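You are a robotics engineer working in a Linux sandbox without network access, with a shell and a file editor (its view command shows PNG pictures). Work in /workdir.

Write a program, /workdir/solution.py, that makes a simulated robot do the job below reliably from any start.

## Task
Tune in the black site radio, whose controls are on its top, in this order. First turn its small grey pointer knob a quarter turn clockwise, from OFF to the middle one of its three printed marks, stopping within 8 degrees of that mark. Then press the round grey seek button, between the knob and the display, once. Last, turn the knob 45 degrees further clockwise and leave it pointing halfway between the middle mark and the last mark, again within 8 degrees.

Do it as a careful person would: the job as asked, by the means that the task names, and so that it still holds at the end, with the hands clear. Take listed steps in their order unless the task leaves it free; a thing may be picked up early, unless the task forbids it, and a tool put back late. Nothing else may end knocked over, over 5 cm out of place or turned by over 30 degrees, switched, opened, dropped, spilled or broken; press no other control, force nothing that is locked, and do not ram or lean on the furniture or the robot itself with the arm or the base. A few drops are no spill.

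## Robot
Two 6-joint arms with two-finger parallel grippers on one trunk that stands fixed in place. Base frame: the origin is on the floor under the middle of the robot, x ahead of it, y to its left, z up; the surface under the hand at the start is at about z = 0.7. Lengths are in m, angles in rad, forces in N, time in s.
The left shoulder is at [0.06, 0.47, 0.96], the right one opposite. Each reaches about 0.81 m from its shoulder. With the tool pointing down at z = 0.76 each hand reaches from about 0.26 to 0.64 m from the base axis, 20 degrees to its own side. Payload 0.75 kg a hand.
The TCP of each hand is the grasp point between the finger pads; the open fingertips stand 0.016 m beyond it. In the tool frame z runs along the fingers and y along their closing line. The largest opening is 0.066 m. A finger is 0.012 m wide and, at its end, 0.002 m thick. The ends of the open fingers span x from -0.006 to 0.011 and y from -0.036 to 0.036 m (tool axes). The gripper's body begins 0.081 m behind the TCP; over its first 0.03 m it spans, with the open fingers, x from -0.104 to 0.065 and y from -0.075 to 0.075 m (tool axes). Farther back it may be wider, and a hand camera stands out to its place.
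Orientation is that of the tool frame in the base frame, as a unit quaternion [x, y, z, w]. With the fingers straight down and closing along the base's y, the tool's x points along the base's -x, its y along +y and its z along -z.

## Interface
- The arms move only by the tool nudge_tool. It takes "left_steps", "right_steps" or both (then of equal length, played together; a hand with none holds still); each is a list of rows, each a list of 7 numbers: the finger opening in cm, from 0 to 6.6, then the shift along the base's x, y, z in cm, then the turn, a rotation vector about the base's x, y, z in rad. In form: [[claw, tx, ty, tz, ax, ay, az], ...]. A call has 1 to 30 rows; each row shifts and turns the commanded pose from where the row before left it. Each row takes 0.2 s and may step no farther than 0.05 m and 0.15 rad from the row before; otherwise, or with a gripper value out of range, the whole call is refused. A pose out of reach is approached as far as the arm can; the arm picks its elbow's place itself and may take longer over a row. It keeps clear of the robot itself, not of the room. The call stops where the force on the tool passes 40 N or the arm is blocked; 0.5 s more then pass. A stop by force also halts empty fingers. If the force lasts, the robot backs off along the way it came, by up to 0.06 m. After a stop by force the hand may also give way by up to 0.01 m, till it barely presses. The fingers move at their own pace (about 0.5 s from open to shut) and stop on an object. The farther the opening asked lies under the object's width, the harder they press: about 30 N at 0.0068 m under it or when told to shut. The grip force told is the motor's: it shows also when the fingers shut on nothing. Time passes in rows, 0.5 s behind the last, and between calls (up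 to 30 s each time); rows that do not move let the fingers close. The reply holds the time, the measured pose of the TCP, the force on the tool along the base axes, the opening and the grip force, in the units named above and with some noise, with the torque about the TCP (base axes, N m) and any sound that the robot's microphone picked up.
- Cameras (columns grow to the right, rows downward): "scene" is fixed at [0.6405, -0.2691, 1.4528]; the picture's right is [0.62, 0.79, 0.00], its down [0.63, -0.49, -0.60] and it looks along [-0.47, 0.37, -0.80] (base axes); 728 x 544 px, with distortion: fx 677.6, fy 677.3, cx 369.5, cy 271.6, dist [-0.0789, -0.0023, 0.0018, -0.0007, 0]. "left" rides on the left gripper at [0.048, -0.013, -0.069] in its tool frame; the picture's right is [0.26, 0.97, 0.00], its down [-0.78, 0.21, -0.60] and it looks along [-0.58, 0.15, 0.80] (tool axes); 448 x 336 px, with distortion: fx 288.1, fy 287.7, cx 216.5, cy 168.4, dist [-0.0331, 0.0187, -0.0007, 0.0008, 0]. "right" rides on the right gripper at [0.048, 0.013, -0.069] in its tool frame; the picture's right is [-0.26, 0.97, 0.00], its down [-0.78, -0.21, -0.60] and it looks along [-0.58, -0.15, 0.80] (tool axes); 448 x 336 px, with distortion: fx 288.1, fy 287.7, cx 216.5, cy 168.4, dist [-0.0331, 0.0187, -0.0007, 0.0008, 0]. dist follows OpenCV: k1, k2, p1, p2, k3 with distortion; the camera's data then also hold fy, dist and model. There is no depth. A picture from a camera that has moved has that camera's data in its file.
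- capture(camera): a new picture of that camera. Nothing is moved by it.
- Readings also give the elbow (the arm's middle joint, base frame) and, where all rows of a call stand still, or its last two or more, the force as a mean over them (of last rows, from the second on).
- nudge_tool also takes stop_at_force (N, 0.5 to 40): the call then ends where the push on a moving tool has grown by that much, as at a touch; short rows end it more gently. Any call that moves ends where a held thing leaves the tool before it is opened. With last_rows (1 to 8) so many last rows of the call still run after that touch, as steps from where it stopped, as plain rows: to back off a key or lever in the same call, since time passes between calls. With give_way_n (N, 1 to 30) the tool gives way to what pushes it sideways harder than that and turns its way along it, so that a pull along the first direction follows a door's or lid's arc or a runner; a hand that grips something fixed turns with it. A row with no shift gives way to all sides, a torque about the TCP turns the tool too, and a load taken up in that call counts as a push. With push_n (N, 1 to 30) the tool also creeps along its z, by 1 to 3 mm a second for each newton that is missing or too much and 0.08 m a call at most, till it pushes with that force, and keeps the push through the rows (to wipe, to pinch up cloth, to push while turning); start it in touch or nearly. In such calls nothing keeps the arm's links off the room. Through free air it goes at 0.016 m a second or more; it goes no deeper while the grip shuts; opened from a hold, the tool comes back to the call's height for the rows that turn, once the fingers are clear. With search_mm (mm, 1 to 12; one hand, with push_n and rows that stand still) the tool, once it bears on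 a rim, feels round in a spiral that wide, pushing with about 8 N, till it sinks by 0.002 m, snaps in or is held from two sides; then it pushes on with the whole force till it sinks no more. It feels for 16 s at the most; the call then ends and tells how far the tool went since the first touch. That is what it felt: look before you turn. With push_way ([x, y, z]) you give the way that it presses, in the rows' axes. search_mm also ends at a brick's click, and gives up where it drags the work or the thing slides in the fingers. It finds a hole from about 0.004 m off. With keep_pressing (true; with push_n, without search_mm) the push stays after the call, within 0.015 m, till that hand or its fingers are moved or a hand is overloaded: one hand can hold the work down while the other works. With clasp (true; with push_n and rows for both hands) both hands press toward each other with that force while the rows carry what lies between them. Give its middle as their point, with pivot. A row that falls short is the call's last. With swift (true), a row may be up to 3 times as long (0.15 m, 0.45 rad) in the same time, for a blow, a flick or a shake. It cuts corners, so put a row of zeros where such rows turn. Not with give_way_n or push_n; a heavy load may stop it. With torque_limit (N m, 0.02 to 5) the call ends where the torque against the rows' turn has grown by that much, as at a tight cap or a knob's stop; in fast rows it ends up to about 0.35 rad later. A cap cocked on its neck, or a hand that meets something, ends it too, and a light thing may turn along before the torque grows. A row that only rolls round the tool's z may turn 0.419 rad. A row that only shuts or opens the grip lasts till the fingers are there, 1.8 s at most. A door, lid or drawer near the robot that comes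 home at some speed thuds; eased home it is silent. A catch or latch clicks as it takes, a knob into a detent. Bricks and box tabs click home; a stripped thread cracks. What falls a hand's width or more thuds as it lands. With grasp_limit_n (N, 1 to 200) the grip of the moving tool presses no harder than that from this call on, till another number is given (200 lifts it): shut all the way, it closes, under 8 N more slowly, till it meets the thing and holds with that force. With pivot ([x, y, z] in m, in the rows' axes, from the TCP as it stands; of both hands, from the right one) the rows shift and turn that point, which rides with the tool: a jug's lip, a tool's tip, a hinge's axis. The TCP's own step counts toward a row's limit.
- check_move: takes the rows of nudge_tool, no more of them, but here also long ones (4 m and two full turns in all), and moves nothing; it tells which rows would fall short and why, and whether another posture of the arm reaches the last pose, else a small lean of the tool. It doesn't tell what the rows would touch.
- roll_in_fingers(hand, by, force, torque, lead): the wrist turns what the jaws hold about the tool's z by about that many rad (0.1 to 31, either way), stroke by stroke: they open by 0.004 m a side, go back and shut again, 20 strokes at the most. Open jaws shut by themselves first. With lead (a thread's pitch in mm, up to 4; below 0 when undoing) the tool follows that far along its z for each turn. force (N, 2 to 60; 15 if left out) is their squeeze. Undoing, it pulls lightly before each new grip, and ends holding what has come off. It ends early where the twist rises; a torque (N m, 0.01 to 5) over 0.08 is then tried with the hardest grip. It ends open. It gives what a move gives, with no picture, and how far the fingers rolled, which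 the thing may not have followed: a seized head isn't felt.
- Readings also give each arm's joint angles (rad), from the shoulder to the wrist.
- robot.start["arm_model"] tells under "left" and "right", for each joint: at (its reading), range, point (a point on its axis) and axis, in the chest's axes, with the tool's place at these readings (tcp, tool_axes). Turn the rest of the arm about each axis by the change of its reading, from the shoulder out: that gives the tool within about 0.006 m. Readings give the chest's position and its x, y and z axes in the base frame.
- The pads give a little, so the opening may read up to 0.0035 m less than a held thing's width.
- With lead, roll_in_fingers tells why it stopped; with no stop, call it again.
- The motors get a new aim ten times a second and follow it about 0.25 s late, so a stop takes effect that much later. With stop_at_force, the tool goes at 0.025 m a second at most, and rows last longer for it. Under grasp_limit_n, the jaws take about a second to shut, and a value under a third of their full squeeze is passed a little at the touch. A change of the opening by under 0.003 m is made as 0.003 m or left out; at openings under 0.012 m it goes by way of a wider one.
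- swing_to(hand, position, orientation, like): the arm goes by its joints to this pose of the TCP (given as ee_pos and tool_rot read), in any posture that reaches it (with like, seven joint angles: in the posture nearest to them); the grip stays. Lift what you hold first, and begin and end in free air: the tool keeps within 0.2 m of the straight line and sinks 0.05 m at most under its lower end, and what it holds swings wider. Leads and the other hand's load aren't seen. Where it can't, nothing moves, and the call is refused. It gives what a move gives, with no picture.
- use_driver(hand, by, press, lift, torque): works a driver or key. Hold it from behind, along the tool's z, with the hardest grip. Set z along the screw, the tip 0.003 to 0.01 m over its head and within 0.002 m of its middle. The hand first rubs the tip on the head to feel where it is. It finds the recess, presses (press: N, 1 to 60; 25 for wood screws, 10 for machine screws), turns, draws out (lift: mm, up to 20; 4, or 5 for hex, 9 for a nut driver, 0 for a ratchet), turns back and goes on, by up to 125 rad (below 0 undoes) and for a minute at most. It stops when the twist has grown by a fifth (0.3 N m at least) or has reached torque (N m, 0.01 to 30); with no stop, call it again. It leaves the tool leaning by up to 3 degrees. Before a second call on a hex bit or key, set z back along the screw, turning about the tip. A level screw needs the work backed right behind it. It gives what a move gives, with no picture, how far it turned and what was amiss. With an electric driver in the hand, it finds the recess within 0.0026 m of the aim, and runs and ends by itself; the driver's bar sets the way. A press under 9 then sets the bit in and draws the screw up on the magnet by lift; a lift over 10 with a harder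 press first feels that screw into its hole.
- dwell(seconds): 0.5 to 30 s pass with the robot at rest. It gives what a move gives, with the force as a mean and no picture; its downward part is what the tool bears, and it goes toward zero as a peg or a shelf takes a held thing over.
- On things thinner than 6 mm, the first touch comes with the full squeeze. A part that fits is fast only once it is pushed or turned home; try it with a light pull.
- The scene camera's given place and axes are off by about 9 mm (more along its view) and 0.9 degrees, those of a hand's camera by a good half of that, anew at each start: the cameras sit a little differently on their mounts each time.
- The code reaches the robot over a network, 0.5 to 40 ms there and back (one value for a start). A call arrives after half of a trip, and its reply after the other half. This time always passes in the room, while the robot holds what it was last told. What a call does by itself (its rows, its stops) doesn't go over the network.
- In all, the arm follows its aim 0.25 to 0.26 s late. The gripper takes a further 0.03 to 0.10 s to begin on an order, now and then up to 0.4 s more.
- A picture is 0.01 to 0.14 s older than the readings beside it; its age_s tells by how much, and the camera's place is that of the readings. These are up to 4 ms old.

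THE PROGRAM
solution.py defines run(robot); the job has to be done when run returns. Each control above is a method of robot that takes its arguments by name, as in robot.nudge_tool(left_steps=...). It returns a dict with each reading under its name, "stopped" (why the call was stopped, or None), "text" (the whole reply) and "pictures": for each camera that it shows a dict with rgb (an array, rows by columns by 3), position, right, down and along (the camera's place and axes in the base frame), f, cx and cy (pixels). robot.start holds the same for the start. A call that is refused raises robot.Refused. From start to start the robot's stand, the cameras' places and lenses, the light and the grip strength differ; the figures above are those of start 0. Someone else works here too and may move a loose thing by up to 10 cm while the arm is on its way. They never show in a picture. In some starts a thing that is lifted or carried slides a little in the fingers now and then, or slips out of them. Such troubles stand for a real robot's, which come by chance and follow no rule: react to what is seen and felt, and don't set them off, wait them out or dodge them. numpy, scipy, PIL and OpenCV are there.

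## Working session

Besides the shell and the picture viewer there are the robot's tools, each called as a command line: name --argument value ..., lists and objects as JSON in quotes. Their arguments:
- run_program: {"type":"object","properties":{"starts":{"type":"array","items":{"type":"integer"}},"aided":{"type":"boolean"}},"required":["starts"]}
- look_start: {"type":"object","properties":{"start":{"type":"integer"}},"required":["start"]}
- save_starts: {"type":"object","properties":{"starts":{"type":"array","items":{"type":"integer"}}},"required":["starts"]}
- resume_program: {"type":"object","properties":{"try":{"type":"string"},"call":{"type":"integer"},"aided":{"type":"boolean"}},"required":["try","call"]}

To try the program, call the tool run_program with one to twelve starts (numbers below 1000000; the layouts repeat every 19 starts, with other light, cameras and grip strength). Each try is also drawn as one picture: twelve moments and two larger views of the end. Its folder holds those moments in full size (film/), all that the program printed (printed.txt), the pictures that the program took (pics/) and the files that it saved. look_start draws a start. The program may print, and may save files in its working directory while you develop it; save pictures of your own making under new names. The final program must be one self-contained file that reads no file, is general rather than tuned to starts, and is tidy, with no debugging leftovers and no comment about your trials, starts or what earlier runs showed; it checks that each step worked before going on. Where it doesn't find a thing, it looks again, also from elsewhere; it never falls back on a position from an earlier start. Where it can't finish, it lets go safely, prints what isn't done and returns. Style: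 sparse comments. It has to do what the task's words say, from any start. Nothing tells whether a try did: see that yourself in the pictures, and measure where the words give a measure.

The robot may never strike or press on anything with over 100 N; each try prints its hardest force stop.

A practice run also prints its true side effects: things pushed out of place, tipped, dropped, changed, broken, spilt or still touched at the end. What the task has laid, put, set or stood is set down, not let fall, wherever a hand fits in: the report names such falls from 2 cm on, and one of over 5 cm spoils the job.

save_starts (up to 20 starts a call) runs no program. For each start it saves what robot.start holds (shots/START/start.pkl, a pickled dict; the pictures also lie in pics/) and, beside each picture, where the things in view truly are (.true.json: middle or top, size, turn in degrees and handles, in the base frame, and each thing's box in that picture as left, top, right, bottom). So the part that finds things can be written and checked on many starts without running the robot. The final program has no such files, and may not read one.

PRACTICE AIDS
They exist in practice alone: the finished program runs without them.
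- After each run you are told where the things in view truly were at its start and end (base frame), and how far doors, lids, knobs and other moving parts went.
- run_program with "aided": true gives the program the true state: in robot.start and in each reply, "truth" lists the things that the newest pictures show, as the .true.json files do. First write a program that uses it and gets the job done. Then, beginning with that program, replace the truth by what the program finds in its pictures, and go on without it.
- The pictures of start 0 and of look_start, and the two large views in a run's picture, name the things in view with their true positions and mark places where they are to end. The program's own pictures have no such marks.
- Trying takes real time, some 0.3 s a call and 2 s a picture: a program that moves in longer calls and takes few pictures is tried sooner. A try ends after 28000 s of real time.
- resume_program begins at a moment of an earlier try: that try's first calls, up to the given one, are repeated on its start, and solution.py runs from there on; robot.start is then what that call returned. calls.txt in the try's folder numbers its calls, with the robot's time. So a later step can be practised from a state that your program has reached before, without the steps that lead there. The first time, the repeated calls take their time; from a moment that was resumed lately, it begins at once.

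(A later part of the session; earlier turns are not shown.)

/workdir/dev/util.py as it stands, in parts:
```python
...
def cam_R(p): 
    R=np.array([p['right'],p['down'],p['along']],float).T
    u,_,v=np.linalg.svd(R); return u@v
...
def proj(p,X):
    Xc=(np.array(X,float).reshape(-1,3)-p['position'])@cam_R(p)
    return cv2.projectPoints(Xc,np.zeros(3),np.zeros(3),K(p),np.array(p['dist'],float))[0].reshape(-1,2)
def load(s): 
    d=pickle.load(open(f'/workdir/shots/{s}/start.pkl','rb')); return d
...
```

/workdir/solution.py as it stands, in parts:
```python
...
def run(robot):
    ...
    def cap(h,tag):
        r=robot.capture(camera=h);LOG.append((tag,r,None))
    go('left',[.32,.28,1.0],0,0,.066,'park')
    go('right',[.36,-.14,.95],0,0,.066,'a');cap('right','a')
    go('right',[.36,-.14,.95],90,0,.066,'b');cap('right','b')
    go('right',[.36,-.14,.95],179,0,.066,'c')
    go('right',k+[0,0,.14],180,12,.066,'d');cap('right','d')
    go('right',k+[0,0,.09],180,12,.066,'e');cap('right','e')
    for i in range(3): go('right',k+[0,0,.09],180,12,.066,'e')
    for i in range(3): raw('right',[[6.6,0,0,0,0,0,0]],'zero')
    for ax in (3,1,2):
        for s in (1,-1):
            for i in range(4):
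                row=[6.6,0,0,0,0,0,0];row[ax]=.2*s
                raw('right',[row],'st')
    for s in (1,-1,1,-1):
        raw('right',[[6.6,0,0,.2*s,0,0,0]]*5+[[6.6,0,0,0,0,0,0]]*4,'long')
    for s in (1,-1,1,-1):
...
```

```bash
cd /workdir; cat >> dev/util.py <<'E'
def toolcam(d,h,p=None):
    p=dict(p or d['pictures'][h]);R=Rot.from_quat(d[h+'_tool_rot']).as_matrix()
    p['position']=R.T@(p['position']-np.array(d[h+'_ee_pos']))
    for k in('right','down','along'): p[k]=R.T@p[k]
    return p
def fproj(p,Xc):
    x=Xc[...,0]/Xc[...,2];y=Xc[...,1]/Xc[...,2];k1,k2,p1,p2,k3=p['dist'];r2=x*x+y*y
    f=1+r2*(k1+r2*(k2+r2*k3))
    return np.stack([p['f']*(x*f+2*p1*x*y+p2*(r2+2*x*x))+p['cx'],p['fy']*(y*f+p1*(r2+2*y*y)+2*p2*x*y)+p['cy']],-1)
E
cat > dev/fing.py <<'E'
import sys; sys.path.insert(0,'dev')
from util import *
from scipy.optimize import least_squares
from scipy.ndimage import map_coordinates
from scipy.sparse import lil_matrix
np.set_printoptions(linewidth=200,suppress=True,precision=2)
G=np.array([5,-5,1.0,11,12,11.])
def segs(G,w):
    xn,xf,t,a,b,c=G/1000;o=[]
    for s in(-1,1):
        y=w/2
        o+=[[(xn,s*(y+t),.016),(xn+a,s*(y+t+b),-.024)],[(xn,s*y,.016),(xf,s*y,.016)],[(xf,s*y,.016),(xf-c,s*y,-.024)]]
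    return np.array(o)
def pts(G,w):
    S=segs(G,w);P=[];D=[]
    for i,(a,b) in enumerate(S):
        for t in (np.linspace(.15,.85,8) if i%3==1 else np.linspace(.03,.9,24)):
            P.append(a+t*(b-a));D.append((b-a)/np.linalg.norm(b-a))
    return np.array(P),np.array(D)
def pj(p,x,P):
    R=Rot.from_rotvec(np.radians(x[3:])).as_matrix()@cam_R(p)
    return fproj(p,(P-p['position']-x[:3]/1000)@R)
def grads(p):
    g=np.log(cv2.GaussianBlur(p['rgb'].astype(np.float32),(0,0),1.0)+8)
    return cv2.Sobel(g,-1,1,0)/8,cv2.Sobel(g,-1,0,1)/8
def normals(p,x,P,D):
    uv=pj(p,x,P);d=pj(p,x,P+D*1e-4)-uv;d/=np.linalg.norm(d,axis=1,keepdims=True);return uv,np.c_[-d[:,1],d[:,0]]
def coarse(p,w):
    P,D=pts(G,w);uv,n=normals(p,np.zeros(6),P,D);gx,gy=p['g']
    r=np.arange(-12,12.1,.75);T=np.stack(np.meshgrid(r,r,r),-1).reshape(-1,3)
    U=fproj(p,(P[None]-p['position']-T[:,None]/1000)@cam_R(p)).round().astype(int)
    u=U[...,0].clip(0,447);v=U[...,1].clip(0,335)
    e=np.linalg.norm(gx[v,u]*n[None,:,:1]+gy[v,u]*n[None,:,1:],axis=-1)
    sc=np.minimum(e,.08).mean(1);i=sc.argmax();return np.r_[T[i],0,0,0],sc[i]
def edges(p,x,w,rad):
    P,D=pts(G,w);uv,n=normals(p,x,P,D);gx,gy=p['g'];s=np.arange(-rad,rad+.01,.25)
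    U=(uv[:,None]+s[None,:,None]*n[:,None]).astype(np.float32)
    e=np.linalg.norm(cv2.remap(gx,U,None,cv2.INTER_LINEAR)*n[:,None,:1]+cv2.remap(gy,U,None,cv2.INTER_LINEAR)*n[:,None,1:],axis=-1)
    i=e.argmax(1);ok=(e.max(1)>.04)&(i>0)&(i<len(s)-1)
    return uv+s[i,None]*n,n,ok
V=[]
for s in range(19):
    d=load(s)
    for h in('right','left'):
        p=toolcam(d,h);p['g']=grads(p);V.append([p,d[h+'_width'],len(V),f'{s}{h[0]}'])
for f,w in(('062',.030),('059',.066)):
    p=dict(V[4][0]);p['rgb']=cv2.imread(f'runs/003_start2/pics/{f}_right.png')[...,::-1];p['g']=grads(p)
    if w>.05 or 1: V.append([p,w,4,f])
N=38
for outer in range(2):
    X=np.array([coarse(v[0],v[1])[0] for v in V[:N]])
    for rad in(5,3,2):
        E=[edges(p,X[k],w,rad) for p,w,k,_ in V]
        def res(z):
            g=z[:6];X=z[6:].reshape(-1,6);o=[]
            for (p,w,k,_),(uv,n,ok) in zip(V,E):
                o.append((((pj(p,X[k],pts(g,w)[0])-uv)*n).sum(1))[ok]/.5)
            return np.concatenate(o+[(X/[4,4,4,.35,.35,.35]).ravel()])
        r=least_squares(res,np.r_[G,X.ravel()],loss='soft_l1',max_nfev=6)
        G=r.x[:6];X=r.x[6:].reshape(-1,6);print(G,np.median(np.abs(r.fun))*.5)
print(X.mean(0),X.std(0))
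ims=[]
for (p,w,k,nm),(uv,n,ok) in zip(V,E):
    print(nm,X[k],ok.mean().round(2),end=' | ' if nm[-1]=='r' else '\n')
    im=(255*(p['rgb']/255.)**.6).astype(np.uint8)[...,::-1].copy()
    for q in pj(p,X[k],pts(G,w)[0]): cv2.circle(im,tuple(int(round(a)) for a in q),1,(0,0,255),-1)
    ims.append(im)
ims=ims[:10]+ims[-2:]
cv2.imwrite('/tmp/m.png',np.vstack([np.hstack(ims[i:i+4]) for i in range(0,12,4)]))
E
time python3 dev/fing.py
```

```text
[ 4.94 -4.88  1.98  9.95 12.29  9.06] 0.6292444354361669
[ 4.56 -5.31  0.31  9.54 13.9   8.05] 0.3198019943745112
[ 9.17 -0.74  0.69  9.96 11.24  7.74] 0.25360039630794806
[ 8.96 -0.61  1.32  9.93 11.75  7.74] 0.46766481300950213
[ 8.9  -1.01  0.76 10.24 10.57  7.23] 0.26332954219419874
[ 8.89 -1.07  0.8  10.27 10.36  7.14] 0.2451222698070572
[-0.08 -0.11 -0.18 -0.11 -0.06 -0.04] [3.21 4.24 5.   1.22 0.5  0.31]
0r [-4.57  0.28  4.91 -2.51 -0.7  -0.37] 0.83 | 0l [-0.07  4.8   0.26  0.96  0.47 -0.11] 0.91
1r [-0.62  0.66  1.91 -2.17 -0.38 -0.26] 0.92 | 1l [-1.08  3.34 -7.05  1.16 -0.34  0.23] 0.9
2r [-7.12 -2.16  1.23 -1.92 -1.22 -0.3 ] 0.81 | 2l [  6.29  -3.03 -12.17   1.38  -0.09   0.16] 0.91
3r [ 1.17 -6.16  3.73 -0.23 -0.1   0.08] 0.75 | 3l [ 0.33 -0.05  0.25  0.88 -0.79  0.32] 0.74
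4r [-3.06 -0.53 -4.61 -0.95 -0.45 -0.21] 0.88 | 4l [ 5.07  2.8  -2.94  0.99  0.7  -0.22] 0.96
5r [-1.46 -4.36 -3.08 -1.32 -0.15 -0.24] 0.95 | 5l [-4.14  7.22 11.76  0.55 -0.54  0.09] 0.7
6r [ 0.08 -7.68  1.91 -0.77  0.04 -0.03] 0.96 | 6l [ 1.37  2.31 -1.02  1.43  0.22  0.49] 0.9
7r [-1.55 -2.84  7.43 -2.27  0.16 -0.48] 0.91 | 7l [ 2.59  7.04 -0.86  0.49  0.22 -0.07] 0.92
8r [ 6.06 -3.84 -3.06 -0.86  0.74  0.09] 0.95 | 8l [-2.99  2.22  4.31  1.35 -0.34  0.04] 0.95
9r [ 2.74 -7.54  2.72 -0.39  0.87 -0.33] 0.84 | 9l [ 0.8  -0.33 -0.74  1.72  0.    0.63] 0.89
10r [ 2.79 -3.47  1.71 -0.99  0.75 -0.4 ] 0.96 | 10l [ 2.33 -2.36 -8.31  0.48  0.27  0.18] 0.92
11r [-3.24 -0.03 -7.09 -0.83 -1.02 -0.32] 0.71 | 11l [-2.44  1.43  0.88  1.46 -0.27 -0.12] 0.92
12r [-1.05 -5.28  4.8  -0.53 -0.54 -0.19] 0.71 | 12l [ 2.21  2.75 -7.82  0.33  0.37  0.39] 0.96
13r [ 6.42 -1.77 -9.65 -1.14  0.35 -0.05] 0.94 | 13l [-2.55  9.05 -1.27  0.39 -0.28 -0.1 ] 0.89
14r [ 1.64 -5.12  4.62 -1.    0.04 -0.57] 0.85 | 14l [2.   0.29 1.02 1.65 0.58 0.38] 0.93
15r [-5.85 -1.5   5.99 -1.58 -0.81 -0.73] 0.88 | 15l [-3.81  5.48  4.01  1.21  0.03 -0.04] 0.84
16r [-3.06 -4.47 -3.12 -1.04 -0.31 -0.5 ] 0.9 | 16l [-0.67  6.91  3.35  0.46  0.11  0.11] 0.88
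17r [ 1.13  0.98 -0.63 -1.18 -0.24  0.  ] 0.73 | 17l [ 1.56  5.12 -3.99  0.62  0.4   0.24] 0.93
18r [ 1.61 -5.04  4.46 -1.24  0.52  0.03] 0.96 | 18l [-1.91  0.8  -0.72  1.07 -0.42  0.53] 0.92
062 [-7.12 -2.16  1.23 -1.92 -1.22 -0.3 ] 0.65
059 [-7.12 -2.16  1.23 -1.92 -1.22 -0.3 ] 0.92
real	2m13.543s
user	2m13.367s
sys	0m4.783s
```

View /tmp/m.png

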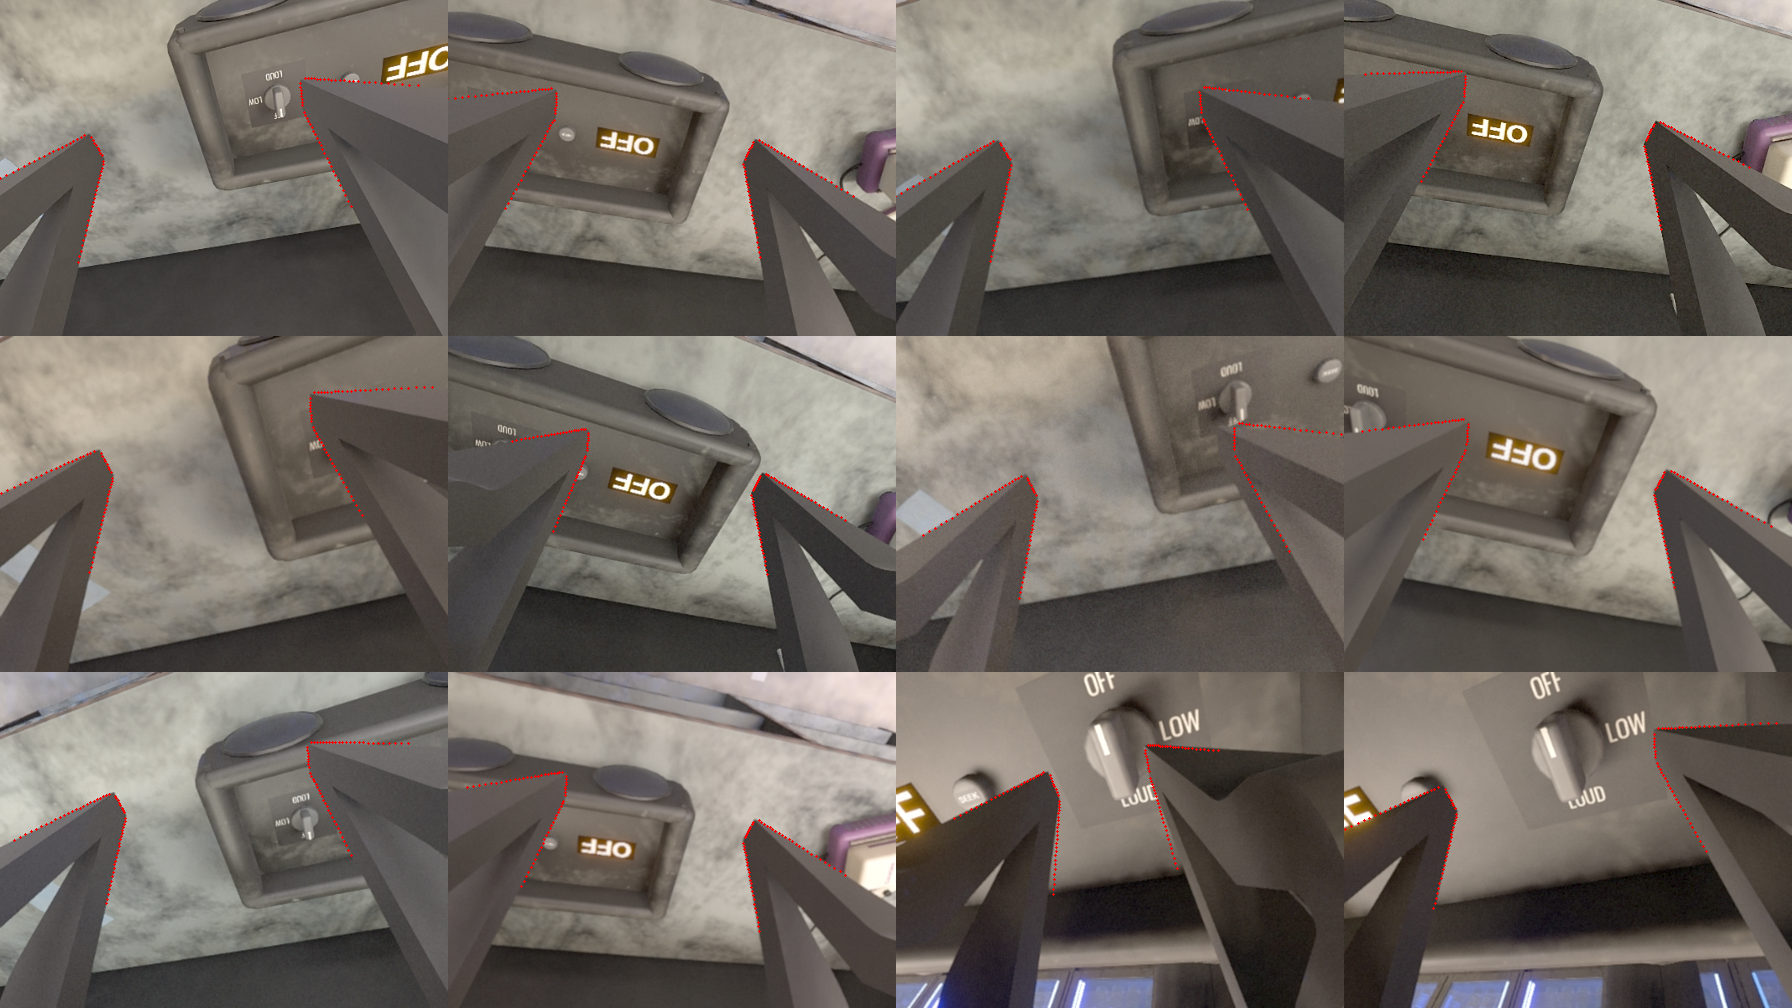

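```bash
cd /workdir; python3 - <<'E'
s=open('dev/fing.py').read()
s=s.replace("G=np.array([5,-5,1.0,11,12,11.])","G0=np.array([8.9,-1,.8,10.2,10.4,7.1,0,0,0,0,0,0,0,0,0,0]);G=G0.copy();NG=len(G)")
a=s.index("def segs");b=s.index("def pts")
s=s[:a]+'''def segs(G,w):
    o=[]
    for s in(-1,1):
        xn,xf,t,a,b,c,e,y0=(G[:8]+s*G[8:])/1000
        y=w/2+y0
        o+=[[(xn,s*(y+t),.016),(xn+a,s*(y+t+b),-.024)],[(xn,s*y,.016),(xf,s*y,.016)],[(xf,s*y,.016),(xf-c,s*(y+e),-.024)]]
    return np.array(o)
'''+s[b:]
s=s.replace("def pts(G,w):\n","def pts(G,w):\n    S=segs(G,w);a=S[SI,0];d=S[SI,1]-a\n    return a+TT[:,None]*d,d/np.linalg.norm(d,axis=1,keepdims=True)\nTT=np.concatenate([np.linspace(.15,.85,8) if i%3==1 else np.linspace(.03,.9,24) for i in range(6)]);SI=np.concatenate([[i]*(8 if i%3==1 else 24) for i in range(6)])\ndef pts_(G,w):\n")
s=s.replace("g=z[:6];X=z[6:]","g=z[:NG];X=z[NG:]").replace("G=r.x[:6];X=r.x[6:]","G=r.x[:NG];X=r.x[NG:]")
s=s.replace(".ravel()])\n        r=",".ravel(),(g-G0)/np.r_[[5]*8,[2]*8]])\n        r=")
s=s.replace("loss='soft_l1',max_nfev=6","loss='soft_l1',max_nfev=10")
s=s.replace("range(2):\n    X=","range(3):\n    X=").replace("-12,12.1,.75","-14,14.1,.8")
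s+="\npickle.dump((G,X),open('dev/fing.pkl','wb'))\n"
open('dev/fing.py','w').write(s)
E
time OMP_NUM_THREADS=1 python3 dev/fing.py
```

```text
[ 8.05 -1.32  2.93  9.35 13.47 11.94  2.53  0.2  -0.2  -0.08  0.34  0.1   0.05 -0.04  0.    0.11] 0.24366806872189606
[ 8.01 -1.35  3.29  8.98 14.33 13.11  3.21  0.18 -0.16 -0.03  0.43  0.16 -0.38 -0.03  0.01  0.17] 0.22462963421696525
[ 8.07 -1.37  3.    8.82 14.83 13.27  3.3   0.19 -0.13 -0.02  0.4   0.1  -0.22  0.08  0.09  0.16] 0.21977831678508525
[ 7.99 -1.35  3.54  8.93 14.63 13.49  3.44  0.16 -0.26  0.05  0.86  0.42 -1.14  0.12  0.1   0.25] 0.23074944924835716
[ 8.03 -1.41  3.13  8.86 14.91 13.39  3.39  0.15 -0.18  0.04  0.59  0.27 -0.75  0.01  0.04 -0.02] 0.2217516673862046
[ 8.11 -1.4   2.92  8.74 15.21 13.45  3.42  0.13 -0.13  0.02  0.45  0.09 -0.2   0.09  0.09 -0.  ] 0.2201183688396136
[ 8.02 -1.43  3.14  8.71 15.38 13.53  3.44  0.23 -0.18 -0.    0.56  0.13 -0.22  0.15  0.16  0.02] 0.2663636359293251
[ 8.04 -1.4   3.19  8.9  14.71 13.43  3.42  0.15 -0.17  0.04  0.55  0.22 -0.58  0.05  0.06 -0.08] 0.2101480513225598
[ 8.1  -1.39  2.92  8.79 15.05 13.37  3.37  0.15 -0.14  0.03  0.47  0.1  -0.18  0.07  0.08 -0.02] 0.22394728265968866
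[ 0.03  0.07 -0.97 -0.08 -0.01 -0.05] [3.58 3.3  5.18 0.42 0.28 0.35]
0r [-5.15  3.17  5.29 -0.87 -0.55 -0.02] 0.79 | 0l [ 0.3   3.2   0.39  0.15  0.13 -0.34] 0.88
1r [-1.02  3.19  2.01 -0.82 -0.14  0.02] 0.96 | 1l [-1.72  1.53 -7.71  0.32 -0.06  0.02] 0.93
2r [-8.35  0.71  1.11 -0.37 -0.65  0.14] 0.79 | 2l [  6.38  -5.34 -12.22   0.3   -0.1   -0.02] 0.93
3r [ 3.12 -1.21 -3.59  0.33  0.35  1.08] 0.85 | 3l [ 0.11 -2.14  0.03 -0.12 -0.66  0.1 ] 0.79
4r [-3.6   1.81 -4.68  0.34 -0.19 -0.13] 0.9 | 4l [ 5.85  0.07 -2.24 -0.28  0.06 -0.73] 0.94
5r [-1.58 -1.92 -3.14 -0.07 -0.25  0.1 ] 0.93 | 5l [-1.84  2.95  4.42  0.28 -0.23 -0.51] 0.84
6r [ 0.28 -6.13  1.92  0.05 -0.12  0.2 ] 0.92 | 6l [ 1.64  0.27 -0.87  0.45 -0.02  0.21] 0.88
7r [-1.76  0.19  7.85 -0.64  0.15  0.1 ] 0.84 | 7l [ 3.02  6.02 -0.77  0.05 -0.04 -0.26] 0.88
8r [ 6.69 -2.69 -2.77 -0.21  0.44  0.06] 0.91 | 8l [-3.43  0.21  4.11  0.3  -0.16 -0.24] 0.89
9r [ 3.26 -6.12  2.96  0.34  0.46 -0.08] 0.84 | 9l [ 0.49 -3.12 -0.55  0.32  0.09  0.21] 0.9
10r [ 3.15 -1.46  2.09  0.09  0.47 -0.16] 0.93 | 10l [ 2.33 -3.87 -8.38 -0.32  0.25  0.2 ] 0.88
11r [ -2.21   1.32 -16.13  -1.75   0.23  -1.04] 0.65 | 11l [-2.83 -1.19  1.07  0.1  -0.24 -0.5 ] 0.9
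12r [ 0.74 -0.97 -2.99 -0.29  0.1   0.39] 0.79 | 12l [ 2.19  1.09 -8.19 -0.43  0.37  0.19] 0.97
13r [ 7.39  0.7  -9.16  0.1  -0.18  0.11] 0.96 | 13l [-2.86  8.17 -1.81 -0.06 -0.16 -0.22] 0.89
14r [ 1.97 -3.35  4.9  -0.05 -0.21 -0.31] 0.84 | 14l [ 2.15 -3.3   1.71 -0.08  0.26 -0.38] 0.91
15r [-6.95  1.07  5.94 -0.17 -0.27 -0.29] 0.8 | 15l [-4.25  3.99  3.7   0.41  0.17 -0.24] 0.83
16r [-3.73 -2.3  -3.58  0.03  0.02 -0.17] 0.88 | 16l [-0.59  5.42  3.3  -0.29 -0.03 -0.14] 0.88
17r [ 0.73  3.58 -0.6   0.27 -0.05  0.12] 0.89 | 17l [ 1.62  3.84 -4.26  0.05  0.32  0.06] 0.89
18r [ 2.04 -3.    4.88 -0.13  0.16  0.35] 0.92 | 18l [-2.62 -1.77 -0.95 -0.22 -0.09  0.17] 0.92
062 [-8.35  0.71  1.11 -0.37 -0.65  0.14] 0.98
059 [-8.35  0.71  1.11 -0.37 -0.65  0.14] 0.88
real	1m42.980s
user	1m32.041s
sys	0m10.836s
```

```bash
cd /workdir; cat > dev/a4.py <<'E'
import sys; sys.path.insert(0,'dev')
from util import *
L=pickle.load(open('runs/003_start2/log.pkl','rb'))
P=[(t,list(r['pictures'].values())[0]) for t,r,rows in L if rows is None]
ims=[]
for t,p in P:
    if t in 'd e k m p o'.split():
        a,b=np.meshgrid(np.arange(-60,220,.33),np.arange(-50,50,.33))
        X=np.stack([.5-b/1000,-.04+ (160-a)/1000,0*a+.77],-1)
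        uv=fproj(p,(X-p['position'])@cam_R(p)).astype(np.float32)
        ims.append(cv2.remap(p['rgb'],uv,None,cv2.INTER_CUBIC)[...,::-1])
cv2.imwrite('/tmp/m.png',np.vstack([np.hstack(ims[i:i+2]) for i in range(0,6,2)]))
E
python3 dev/a4.py
```

```text
(no output)
```

View /tmp/m.png

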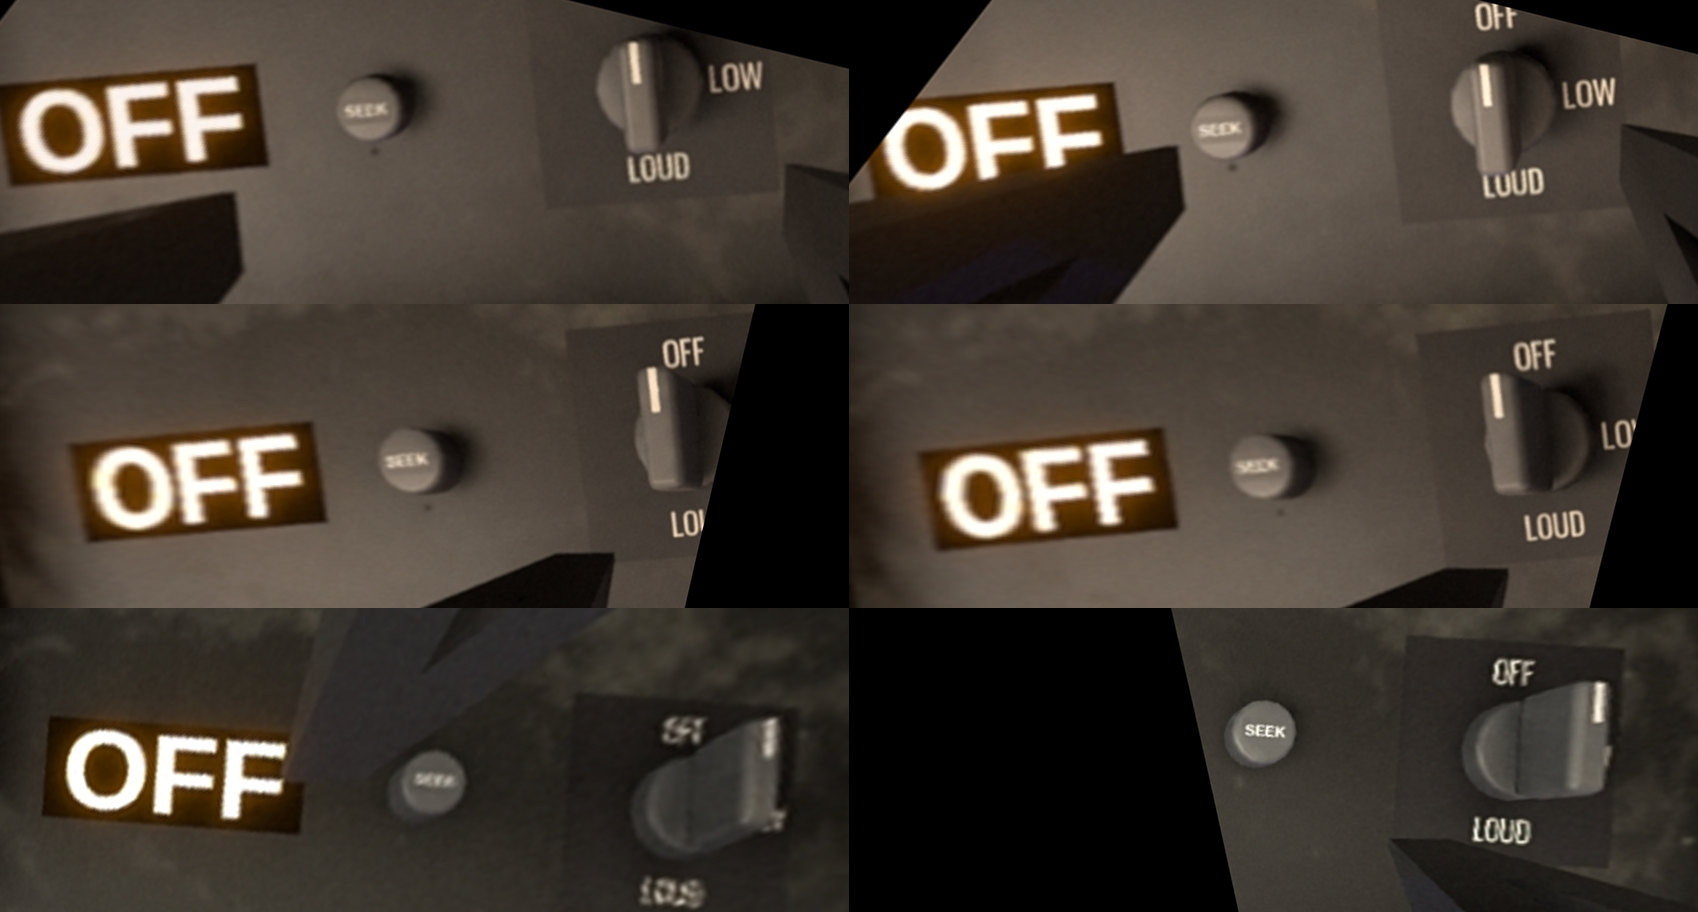

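```bash
cd /workdir; cat > dev/pm.py <<'E'
import sys; sys.path.insert(0,'dev')
from util import *
from scipy.optimize import least_squares
np.set_printoptions(linewidth=200,suppress=True,precision=2)
FONT={'O':[[(.3,0),(.7,0),(1,.17),(1,.83),(.7,1),(.3,1),(0,.83),(0,.17),(.3,0)]],
'F':[[(0,0),(0,1),(1,1)],[(0,.52),(.8,.52)]],'L':[[(0,1),(0,0),(1,0)]],
'W':[[(0,1),(.24,0),(.5,1),(.76,0),(1,1)]],'U':[[(0,1),(0,.17),(.3,0),(.7,0),(1,.17),(1,1)]],
'D':[[(0,0),(0,1),(.65,1),(1,.83),(1,.17),(.65,0),(0,0)]],
'S':[[(0,.15),(.5,0),(1,.25),(0,.75),(.5,1),(1,.85)]],'E':[[(1,0),(0,0),(0,1),(1,1)],[(0,.5),(.9,.5)]],
'K':[[(0,0),(0,1)],[(1,1),(.1,.5),(1,0)]],'I':[[(0,0),(0,1)]]}
def dist(U,segs):
    a=segs[:,0];d=segs[:,1]-a
    t=(((U[:,None]-a)*d).sum(-1)/(d*d).sum(-1)).clip(0,1)
    return np.linalg.norm(U[:,None]-a-t[...,None]*d,axis=-1).min(1)
def lseg(ch,u0,u1,v0,v1):
    return np.array([[(u0+a[0]*(u1-u0),v0+a[1]*(v1-v0)),(u0+b[0]*(u1-u0),v0+b[1]*(v1-v0))] for l in FONT[ch] for a,b in zip(l,l[1:])])
WORDS=[('OFF',[-6.7,-2.9,-.4,2.3,4.4,7.0,24.3,32.7]),('LOW',[20.4,23.2,25,28.8,30.8,36.8,-4.2,4.2]),('LOUD',[-9.7,-7,-5.2,-1.5,.6,4.1,6.2,9.8,-32.7,-24.3]),('SEEK',[-96.4,-94,-93,-90.7,-89.6,-87.3,-86.2,-83.8,-1.7,1.7]),('I',[0,0,4.5,14.5])]
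L=pickle.load(open('runs/003_start2/log.pkl','rb'))
P=[(t,list(r['pictures'].values())[0]) for t,r,rows in L if rows is None]
P=[(t,p) for t,p in P if t in 'd e f k m p q j'.split()]
RP=np.array([[0,1,0],[-1,0,0],[0,0,1.]]);TP=np.array([.5,-.04,.77])
def px(p,x,X):
    Xb=(Rot.from_rotvec(np.radians(x[3:6])).apply(X)+x[:3])@RP.T/1000+TP
    return fproj(p,(Xb-p['position'])@cam_R(p))
def rect(p,x,z,ur,vr,res):
    a,b=np.meshgrid(np.arange(*ur,res),np.arange(vr[1],vr[0],-res))
    return cv2.remap(p['rgb'],px(p,x,np.c_[a.ravel(),b.ravel(),np.full(a.size,z)]).reshape(*a.shape,2).astype(np.float32),None,cv2.INTER_CUBIC)
if __name__=='__main__':
    ims=[cv2.resize(p['rgb'][...,::-1],None,fx=1,fy=1) for t,p in P]
    print([t for t,p in P])
    man={'d':{'LOW':(1177-896,19),'LOUD':(1148-896,72),'SEEK':(1026-896,71),'I':(1130-896,24)},
     'e':{'OFF':(1570-1344,8),'LOW':(1633-1344,41),'LOUD':(1598-1344,102),'SEEK':(1456-1344,102),'I':(1574-1344,51)},
     'f':{'OFF':(202,14),'LOW':(282,54),'LOUD':(242,125),'I':(205,70)},
     'j':{'OFF':(190,22),'LOUD':(286,73),'SEEK':(179,169),'I':(214,57)},
     'k':{'OFF':(622-448,41),'SEEK':(715-448,159),'I':(651-448,55)},
     'm':{'OFF':(1083-896,70),'LOUD':(1178-896,37),'SEEK':(1165-896,167),'I':(1110-896,83)},
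     'p':{'OFF':(209,150),'LOUD':(141,138),'SEEK':(212,42),'I':(191,172)},
     'q':{'OFF':(652-448,165),'LOUD':(573-448,158),'SEEK':(651-448,51),'I':(628-448,197)}}
    C={'OFF':(0,28.5,0),'LOW':(28.5,0,0),'LOUD':(0,-28.5,0),'SEEK':(-90,0,10),'I':(0,9.5,24)}
    X=[]
    for t,p in P:
        m=man[t];r=least_squares(lambda x:np.r_[(px(p,x,np.array([C[k] for k in m],float))-np.array(list(m.values()))).ravel(),x/[15,15,15,4,4,4]],np.zeros(6))
        X.append(r.x);print(t,r.x,np.abs(r.fun[:-6]).max())
    X=np.array(X)
    g0=np.concatenate([w[1] for w in WORDS]+[[10,24]]);g=g0.copy()
    def unpack(g):
        o=[];i=0
        for (w,v),z in zip(WORDS,(0,0,0,g[-2],g[-1])):
            b=g[i:i+len(v)];i+=len(v)
            S=[lseg(c,b[2*k],b[2*k+1] if c!='I' else b[0],b[-2],b[-1]) for k,c in enumerate(w)]
            o+=[(np.concatenate(S),z,w)] if w in('SEEK','I') else [(s,z,w) for s in S]
        return o
    for blur in(1.2,.8,.6,.5):
        grids=[]
        for s,z,w in unpack(g):
            lo=s.reshape(-1,2).min(0);hi=s.reshape(-1,2).max(0);mg={'I':(3,2),'SEEK':(1.8,2)}.get(w,(1.1,2))
            a,b=np.meshgrid(np.arange(lo[0]-mg[0],hi[0]+mg[0],.35),np.arange(lo[1]-mg[1],hi[1]+mg[1],.35));grids.append(np.c_[a.ravel(),b.ravel()])
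        G=[cv2.GaussianBlur(p['rgb'].astype(np.float32).mean(2),(0,0),max(.4,(blur-.3)*2)) for t,p in P]
        from scipy.ndimage import map_coordinates
        def nz(v): v=v-v.mean();return v/(np.linalg.norm(v)+1e-6)
        def temps(g): return [(nz(np.exp(-.5*(dist(U,s)/np.hypot(blur,{'I':.9,'SEEK':.2}.get(w,.35)))**2)),z) for U,(s,z,w) in zip(grids,unpack(g))]
        def samp(i,x,U,z):
            uv=px(P[i][1],x,np.c_[U,np.full(len(U),z)]);return nz(map_coordinates(G[i],uv.T[::-1],order=1,mode='nearest')),(uv>0).all()
        T=temps(g);sc=np.array([[ (lambda s:s[0]@t*s[1])(samp(i,X[i],U,z)) for U,(t,z) in zip(grids,T)] for i in range(len(P))])
        use=sc>(.3 if blur>1 else .6)
        def res(v):
            g=v[:len(g0)];X=v[len(g0):].reshape(-1,6);T=temps(g);o=[]
            for i in range(len(P)):
                for j,(U,(t,z)) in enumerate(zip(grids,T)):
                    if use[i,j]: o.append((samp(i,X[i],U,z)[0]-t)/.12)
            b=g[:8];c=g[8:16];d=g[16:26];e=g[26:36]
            gauge=[g[36],(e[0]+e[7])/2+90,(e[8]+e[9])/2,(b[6]+b[7]+d[8]+d[9])/4,(c[6]+c[7])/2,g[-1]-24]
            return np.concatenate(o+[(X/[15,15,15,4,4,4]).ravel(),(g-g0)/1.,np.array(gauge)/.1])
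        r=least_squares(res,np.r_[g,X.ravel()],max_nfev=8,diff_step=None,x_scale=1)
        g=r.x[:len(g0)];X=r.x[len(g0):].reshape(-1,6);print(blur,g);print(sc)
    print(X);pickle.dump((g,X),open('dev/pm.pkl','wb'))
    ims=[rect(p,x,0,(-220,50),(-45,45),.33)[...,::-1] for (t,p),x in zip(P,X)]
    cv2.imwrite('/tmp/m.png',np.vstack([np.hstack(ims[i:i+2]) for i in range(0,8,2)]))
E
time OMP_NUM_THREADS=1 python3 dev/pm.py
```

```text
['d', 'e', 'f', 'j', 'k', 'm', 'p', 'q']
d [-5.24 21.96 -2.11  3.77 -0.42  3.92] 0.8073496352408256
e [-3.88 16.67 -1.54  3.92 -1.19  4.94] 1.5450799411569989
f [-5.24 12.41 -1.67  3.84 -2.88  6.31] 0.8729933176208675
j [ 3.58 12.86  0.7   3.11 -2.91  4.91] 0.6239436984462259
k [ 8.13  5.42  2.12  1.25 -4.88  4.02] 0.17479598558207954
m [ 9.34  4.79  0.91  1.96 -4.44  4.7 ] 0.717533183534357
p [ 6.17  4.52 -8.09  1.33  0.64 -3.01] 2.2731220742603284
q [ 0.08  3.7  -7.84  1.19  2.49 -2.27] 3.3524054926838858
1.2 [ -5.68  -2.11  -0.7    2.65   4.07   5.07  25.29  30.98  21.    23.59  25.24  29.11  30.54  36.23  -2.99   3.07  -9.7   -7.    -4.77  -1.32   0.47   4.32   5.93   8.89 -30.67 -25.35 -95.26 -93.76
 -93.38 -90.62 -89.79 -87.34 -86.38 -85.04  -0.98   0.45  -0.27  -0.     4.73  12.93  10.06  24.31]
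[[ 0.    0.    0.   -0.07  0.62  0.67  0.08  0.58  0.62  0.53  0.71  0.39]
 [ 0.    0.    0.    0.23  0.76  0.74  0.    0.52  0.65  0.57  0.83  0.6 ]
 [ 0.54  0.    0.    0.53  0.85  0.79  0.12  0.44  0.63  0.54 -0.46  0.66]
 [ 0.53  0.7   0.8   0.    0.    0.    0.21  0.66  0.69  0.62  0.81  0.73]
 [ 0.5   0.58  0.72  0.    0.   -0.   -0.58  0.29  0.    0.    0.64  0.81]
 [ 0.61  0.57  0.76  0.48  0.    0.   -0.17  0.54  0.61  0.57  0.65  0.82]
 [ 0.42  0.38  0.64 -0.55  0.04  0.11  0.03  0.57  0.59  0.39  0.79  0.32]
 [ 0.2   0.11  0.44 -0.31 -0.02  0.22 -0.18  0.35  0.43  0.44  0.73 -0.01]]
0.8 [ -5.96  -1.94  -0.64   1.32   4.12   5.36  24.81  31.64  20.73  23.41  24.99  28.95  30.49  36.75  -3.29   3.7   -9.7   -7.    -4.79  -1.03   0.27   4.44   5.84   9.51 -31.08 -25.03 -95.5  -93.92
 -93.73 -90.97 -89.54 -87.97 -86.23 -84.63  -0.91   0.57  -0.42   0.     4.55  13.76  10.13  24.06]
[[-0.    0.    0.    0.21  0.63  0.88  0.58  0.79  0.86  0.62  0.85  0.7 ]
 [ 0.    0.    0.    0.32  0.67  0.95  0.45  0.68  0.86  0.57  0.89  0.89]
 [ 0.56  0.46  0.    0.73  0.79  0.68  0.31  0.24  0.65  0.61 -0.17  0.93]
 [ 0.72  0.68  0.77  0.    0.    0.    0.46  0.75  0.88  0.41  0.9   0.93]
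 [ 0.65  0.67  0.86  0.    0.   -0.   -0.09  0.34  0.    0.    0.86  0.86]
 [ 0.75  0.72  0.85  0.63  0.    0.    0.01  0.44  0.62  0.14  0.89  0.97]
 [ 0.45  0.49  0.68 -0.38 -0.11  0.2   0.42  0.47  0.48  0.43  0.87 -0.04]
 [ 0.24  0.15  0.41  0.05 -0.02  0.21  0.    0.41  0.58  0.77  0.88 -0.35]]
0.6 [ -6.02  -2.07  -0.49   1.23   4.07   5.75  24.56  31.74  20.65  22.96  25.05  28.86  30.59  36.78  -3.47   3.92  -8.82  -7.37  -4.7   -1.     0.37   4.33   6.21   9.64 -31.2  -24.55 -95.72 -94.11
 -93.92 -90.92 -89.49 -87.83 -86.04 -84.21  -1.04   0.91  -0.44   0.     4.51  14.02  10.2   24.14]
[[ 0.    0.    0.    0.7   0.86  0.92  0.57  0.83  0.86  0.75  0.89  0.86]
 [ 0.    0.    0.    0.8   0.91  0.95  0.4   0.78  0.86  0.67  0.9   0.94]
 [ 0.59  0.38  0.    0.92  0.9   0.82  0.47  0.24  0.71  0.83 -0.08  0.93]
 [ 0.93  0.77  0.93  0.    0.    0.    0.47  0.86  0.85  0.66  0.9   0.92]
 [ 0.91  0.86  0.96  0.    0.   -0.   -0.16  0.41  0.    0.    0.86  0.84]
 [ 0.93  0.81  0.94  0.83  0.    0.    0.05  0.66  0.64  0.27  0.87  0.96]
 [ 0.63  0.8   0.77 -0.45 -0.02  0.28  0.7   0.42  0.62  0.59  0.86 -0.39]
 [ 0.16  0.14  0.27  0.24  0.03  0.25  0.22  0.41  0.58  0.82  0.83 -0.3 ]]
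0.5 [ -6.02  -2.19  -0.38   1.52   4.06   6.11  24.41  31.82  20.6   22.9   25.02  28.81  30.6   36.8   -3.5    4.08  -8.78  -7.24  -4.8   -1.2    0.5    4.18   6.36   9.64 -31.27 -24.27 -95.9  -93.76
 -93.7  -90.94 -89.52 -87.65 -85.94 -83.99  -1.09   1.14  -0.46  -0.     4.49  14.07  10.23  24.2 ]
[[-0.    0.    0.    0.95  0.92  0.93  0.93  0.9   0.86  0.87  0.9   0.93]
 [ 0.    0.    0.    0.97  0.95  0.96  0.85  0.8   0.87  0.86  0.9   0.94]
 [ 0.57  0.48  0.    0.96  0.93  0.88  0.31  0.29  0.81  0.92 -0.33  0.91]
 [ 0.96  0.87  0.96  0.    0.   -0.    0.96  0.9   0.9   0.93  0.9   0.89]
 [ 0.91  0.95  0.96  0.    0.   -0.    0.49  0.    0.    0.    0.87  0.91]
 [ 0.93  0.89  0.96  0.89  0.    0.    0.84  0.9   0.76  0.72  0.87  0.93]
 [ 0.84  0.9   0.87 -0.46  0.01  0.3   0.91  0.7   0.8   0.78  0.88 -0.04]
 [ 0.15  0.09  0.18  0.28 -0.05  0.26  0.46  0.52  0.65  0.86  0.84 -0.13]]
[[-5.7  21.97 -1.64  3.76 -0.57  4.42]
 [-4.16 16.51 -1.5   3.86 -1.34  4.82]
 [-5.34 12.19 -1.65  3.31 -3.12  5.5 ]
 [ 3.77 12.89  0.74  3.05 -2.84  4.7 ]
 [ 8.63  5.2   1.86  1.26 -4.24  4.64]
 [ 9.67  4.56  0.82  2.21 -3.93  5.26]
 [ 5.71  4.24 -9.42  1.13  0.84 -3.32]
 [ 0.08  3.61 -8.21  1.29  2.62 -2.16]]
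real	0m29.635s
user	0m29.342s
sys	0m0.252s
```

View /tmp/m.png

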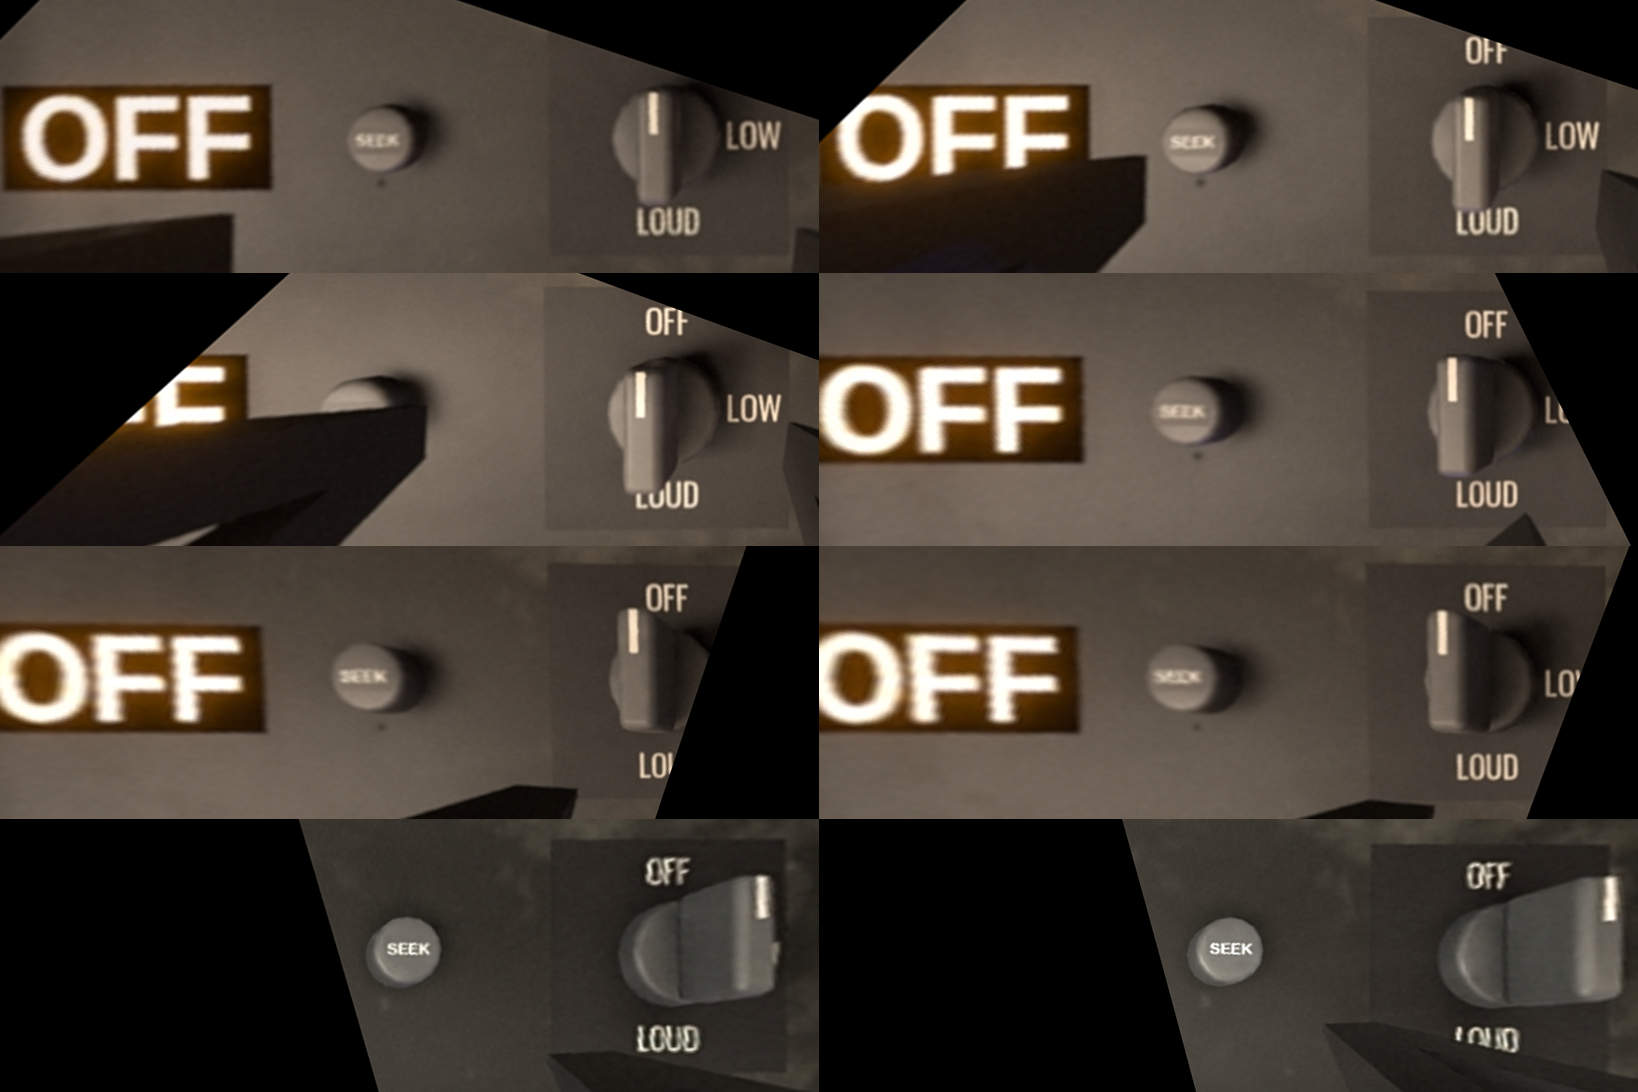

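```bash
cd /workdir; python3 - <<'E'
s=open('dev/pm.py').read()
s=s.replace("    X=np.array(X)\n","""    X=np.array(X)
    def r0(v):
        c=dict(C);c['SEEK']=(-90,0,v[0]);c['I']=(0,v[2],v[1]);c['OFF']=(0,v[3],0);c['LOW']=(v[4],0,0);c['LOUD']=(0,-v[3],0)
        X=v[5:].reshape(-1,6)
        return np.concatenate([(px(p,x,np.array([c[k] for k in man[t]],float))-np.array(list(man[t].values()))).ravel() for (t,p),x in zip(P,X)]+[(X/[15,15,15,4,4,4]).ravel()])
    r=least_squares(r0,np.r_[10,24,9.5,28.5,28.5,X.ravel()]);print(r.x[:5],np.abs(r.fun).max());X=r.x[5:].reshape(-1,6);hs=r.x[:2]
""").replace("[[10,24]]","[hs]").replace(",g[-1]-24]","]").replace("(1.2,.8,.6,.5)","(.8,.6,.5,.4,.4)").replace(".3 if blur>1 else .6",".2 if blur>.7 else .6").replace("print(blur,g);print(sc)","print(blur,g)").replace("print(X);","print(sc);print(X);")
s=s.replace("[-6.7,-2.9,-.4,2.3,4.4,7.0,24.3,32.7]","[-6,-2.3,-.2,2.4,4.1,6.6,24.4,31.8]").replace("20.4,23.2,25,28.8,30.8,36.8,-4.2,4.2","20.6,23.2,25,28.8,30.6,36.8,-3.7,3.7").replace("-9.7,-7,-5.2,-1.5,.6,4.1,6.2,9.8,-32.7,-24.3","-9.2,-6.7,-4.9,-1.2,.6,4.1,6.3,9.7,-31.8,-24.4")
open('dev/pm.py','w').write(s)
E
time OMP_NUM_THREADS=1 python3 dev/pm.py
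```

```text
['d', 'e', 'f', 'j', 'k', 'm', 'p', 'q']
d [-5.24 21.96 -2.11  3.77 -0.42  3.92] 0.8073496352408256
e [-3.88 16.67 -1.54  3.92 -1.19  4.94] 1.5450799411569989
f [-5.24 12.41 -1.67  3.84 -2.88  6.31] 0.8729933176208675
j [ 3.58 12.86  0.7   3.11 -2.91  4.91] 0.6239436984462259
k [ 8.13  5.42  2.12  1.25 -4.88  4.02] 0.17479598558207954
m [ 9.34  4.79  0.91  1.96 -4.44  4.7 ] 0.717533183534357
p [ 6.17  4.52 -8.09  1.33  0.64 -3.01] 2.2731220742603284
q [ 0.08  3.7  -7.84  1.19  2.49 -2.27] 3.3524054926838858
[ 4.77 28.35  8.97 28.08 28.6 ] 1.5763017518703897
0.8 [ -5.74  -2.01  -0.45   2.2    4.08   5.89  24.83  31.48  20.33  23.38  24.83  28.78  30.33  36.3   -3.49   3.36  -8.59  -7.07  -4.66  -1.09   0.4    4.3    6.18   9.44 -30.97 -24.79 -95.74 -93.67
 -93.31 -90.93 -89.63 -87.53 -86.09 -84.45  -1.15   0.77  -0.27  -0.     4.29  12.94   4.92  28.29]
0.6 [ -5.89  -2.03  -0.51   1.51   3.96   5.72  24.63  31.72  20.67  23.02  24.86  28.67  30.37  36.64  -3.75   3.58  -8.51  -7.09  -4.71  -1.07   0.39   4.22   6.21   9.51 -31.15 -24.52 -95.86 -93.62
 -93.25 -91.06 -89.58 -87.65 -86.06 -84.3   -1.18   0.91  -0.31  -0.     4.35  13.36   5.07  28.27]
0.5 [ -5.93  -2.07  -0.42   1.36   3.93   5.84  24.52  31.86  20.54  22.84  24.88  28.67  30.4   36.68  -3.87   3.63  -8.54  -6.95  -4.72  -1.18   0.46   4.13   6.26   9.53 -31.23 -24.36 -96.   -93.52
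 -92.89 -91.13 -89.65 -87.74 -86.04 -84.04  -1.29   1.06  -0.3   -0.     4.35  13.45   5.22  28.29]
0.4 [ -5.97  -2.13  -0.42   1.41   3.89   5.89  24.46  31.88  20.53  22.88  24.86  28.64  30.4   36.67  -3.92   3.67  -8.57  -6.91  -4.75  -1.21   0.48   4.07   6.24   9.5  -31.28 -24.31 -96.11 -93.39
 -92.82 -90.81 -89.56 -87.44 -85.99 -83.89  -1.34   1.14  -0.32  -0.     4.34  13.54   5.33  28.26]
0.4 [ -5.98  -2.15  -0.42   1.44   3.89   5.95  24.46  31.91  20.53  22.87  24.86  28.63  30.39  36.66  -3.93   3.67  -8.59  -6.88  -4.76  -1.23   0.47   4.07   6.24   9.49 -31.28 -24.31 -96.13 -93.28
 -92.75 -90.6  -89.45 -87.48 -85.96 -83.83  -1.33   1.24  -0.31   0.     4.41  13.61   5.43  28.26]
[[-0.    0.    0.    0.95  0.93  0.93  0.92  0.92  0.86  0.9   0.85  0.9 ]
 [ 0.    0.    0.    0.96  0.94  0.93  0.86  0.81  0.88  0.92  0.89  0.92]
 [ 0.76  0.    0.    0.98  0.96  0.92  0.51  0.54  0.94  0.95 -0.39  0.89]
 [ 0.92  0.93  0.97  0.    0.   -0.    0.97  0.93  0.95  0.95  0.89  0.92]
 [ 0.89  0.94  0.95  0.    0.   -0.    0.84  0.    0.    0.    0.88  0.91]
 [ 0.9   0.91  0.97  0.49  0.    0.    0.98  0.94  0.95  0.95  0.88  0.98]
 [ 0.76  0.74  0.73 -0.42  0.03  0.35  0.59  0.7   0.74  0.76  0.82  0.83]
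 [ 0.74  0.57  0.47  0.32 -0.1   0.26  0.12  0.46  0.64  0.82  0.86  0.85]]
[[ -5.59  22.37   0.41   2.66   1.05   4.84]
 [ -4.02  17.01   0.36   2.74   0.77   5.22]
 [ -5.23  12.64  -0.74   1.99  -0.6    5.75]
 [  4.22  12.95   2.07   2.56   0.08   4.8 ]
 [  8.96   4.96   2.02   2.96  -0.99   4.52]
 [  9.93   4.5    1.24   2.66  -0.47   5.21]
 [  9.79   5.16 -13.64   0.29   0.36  -4.14]
 [  5.14   3.68 -12.67   0.07   2.4   -3.41]]
real	0m43.439s
user	0m43.121s
sys	0m0.300s
```

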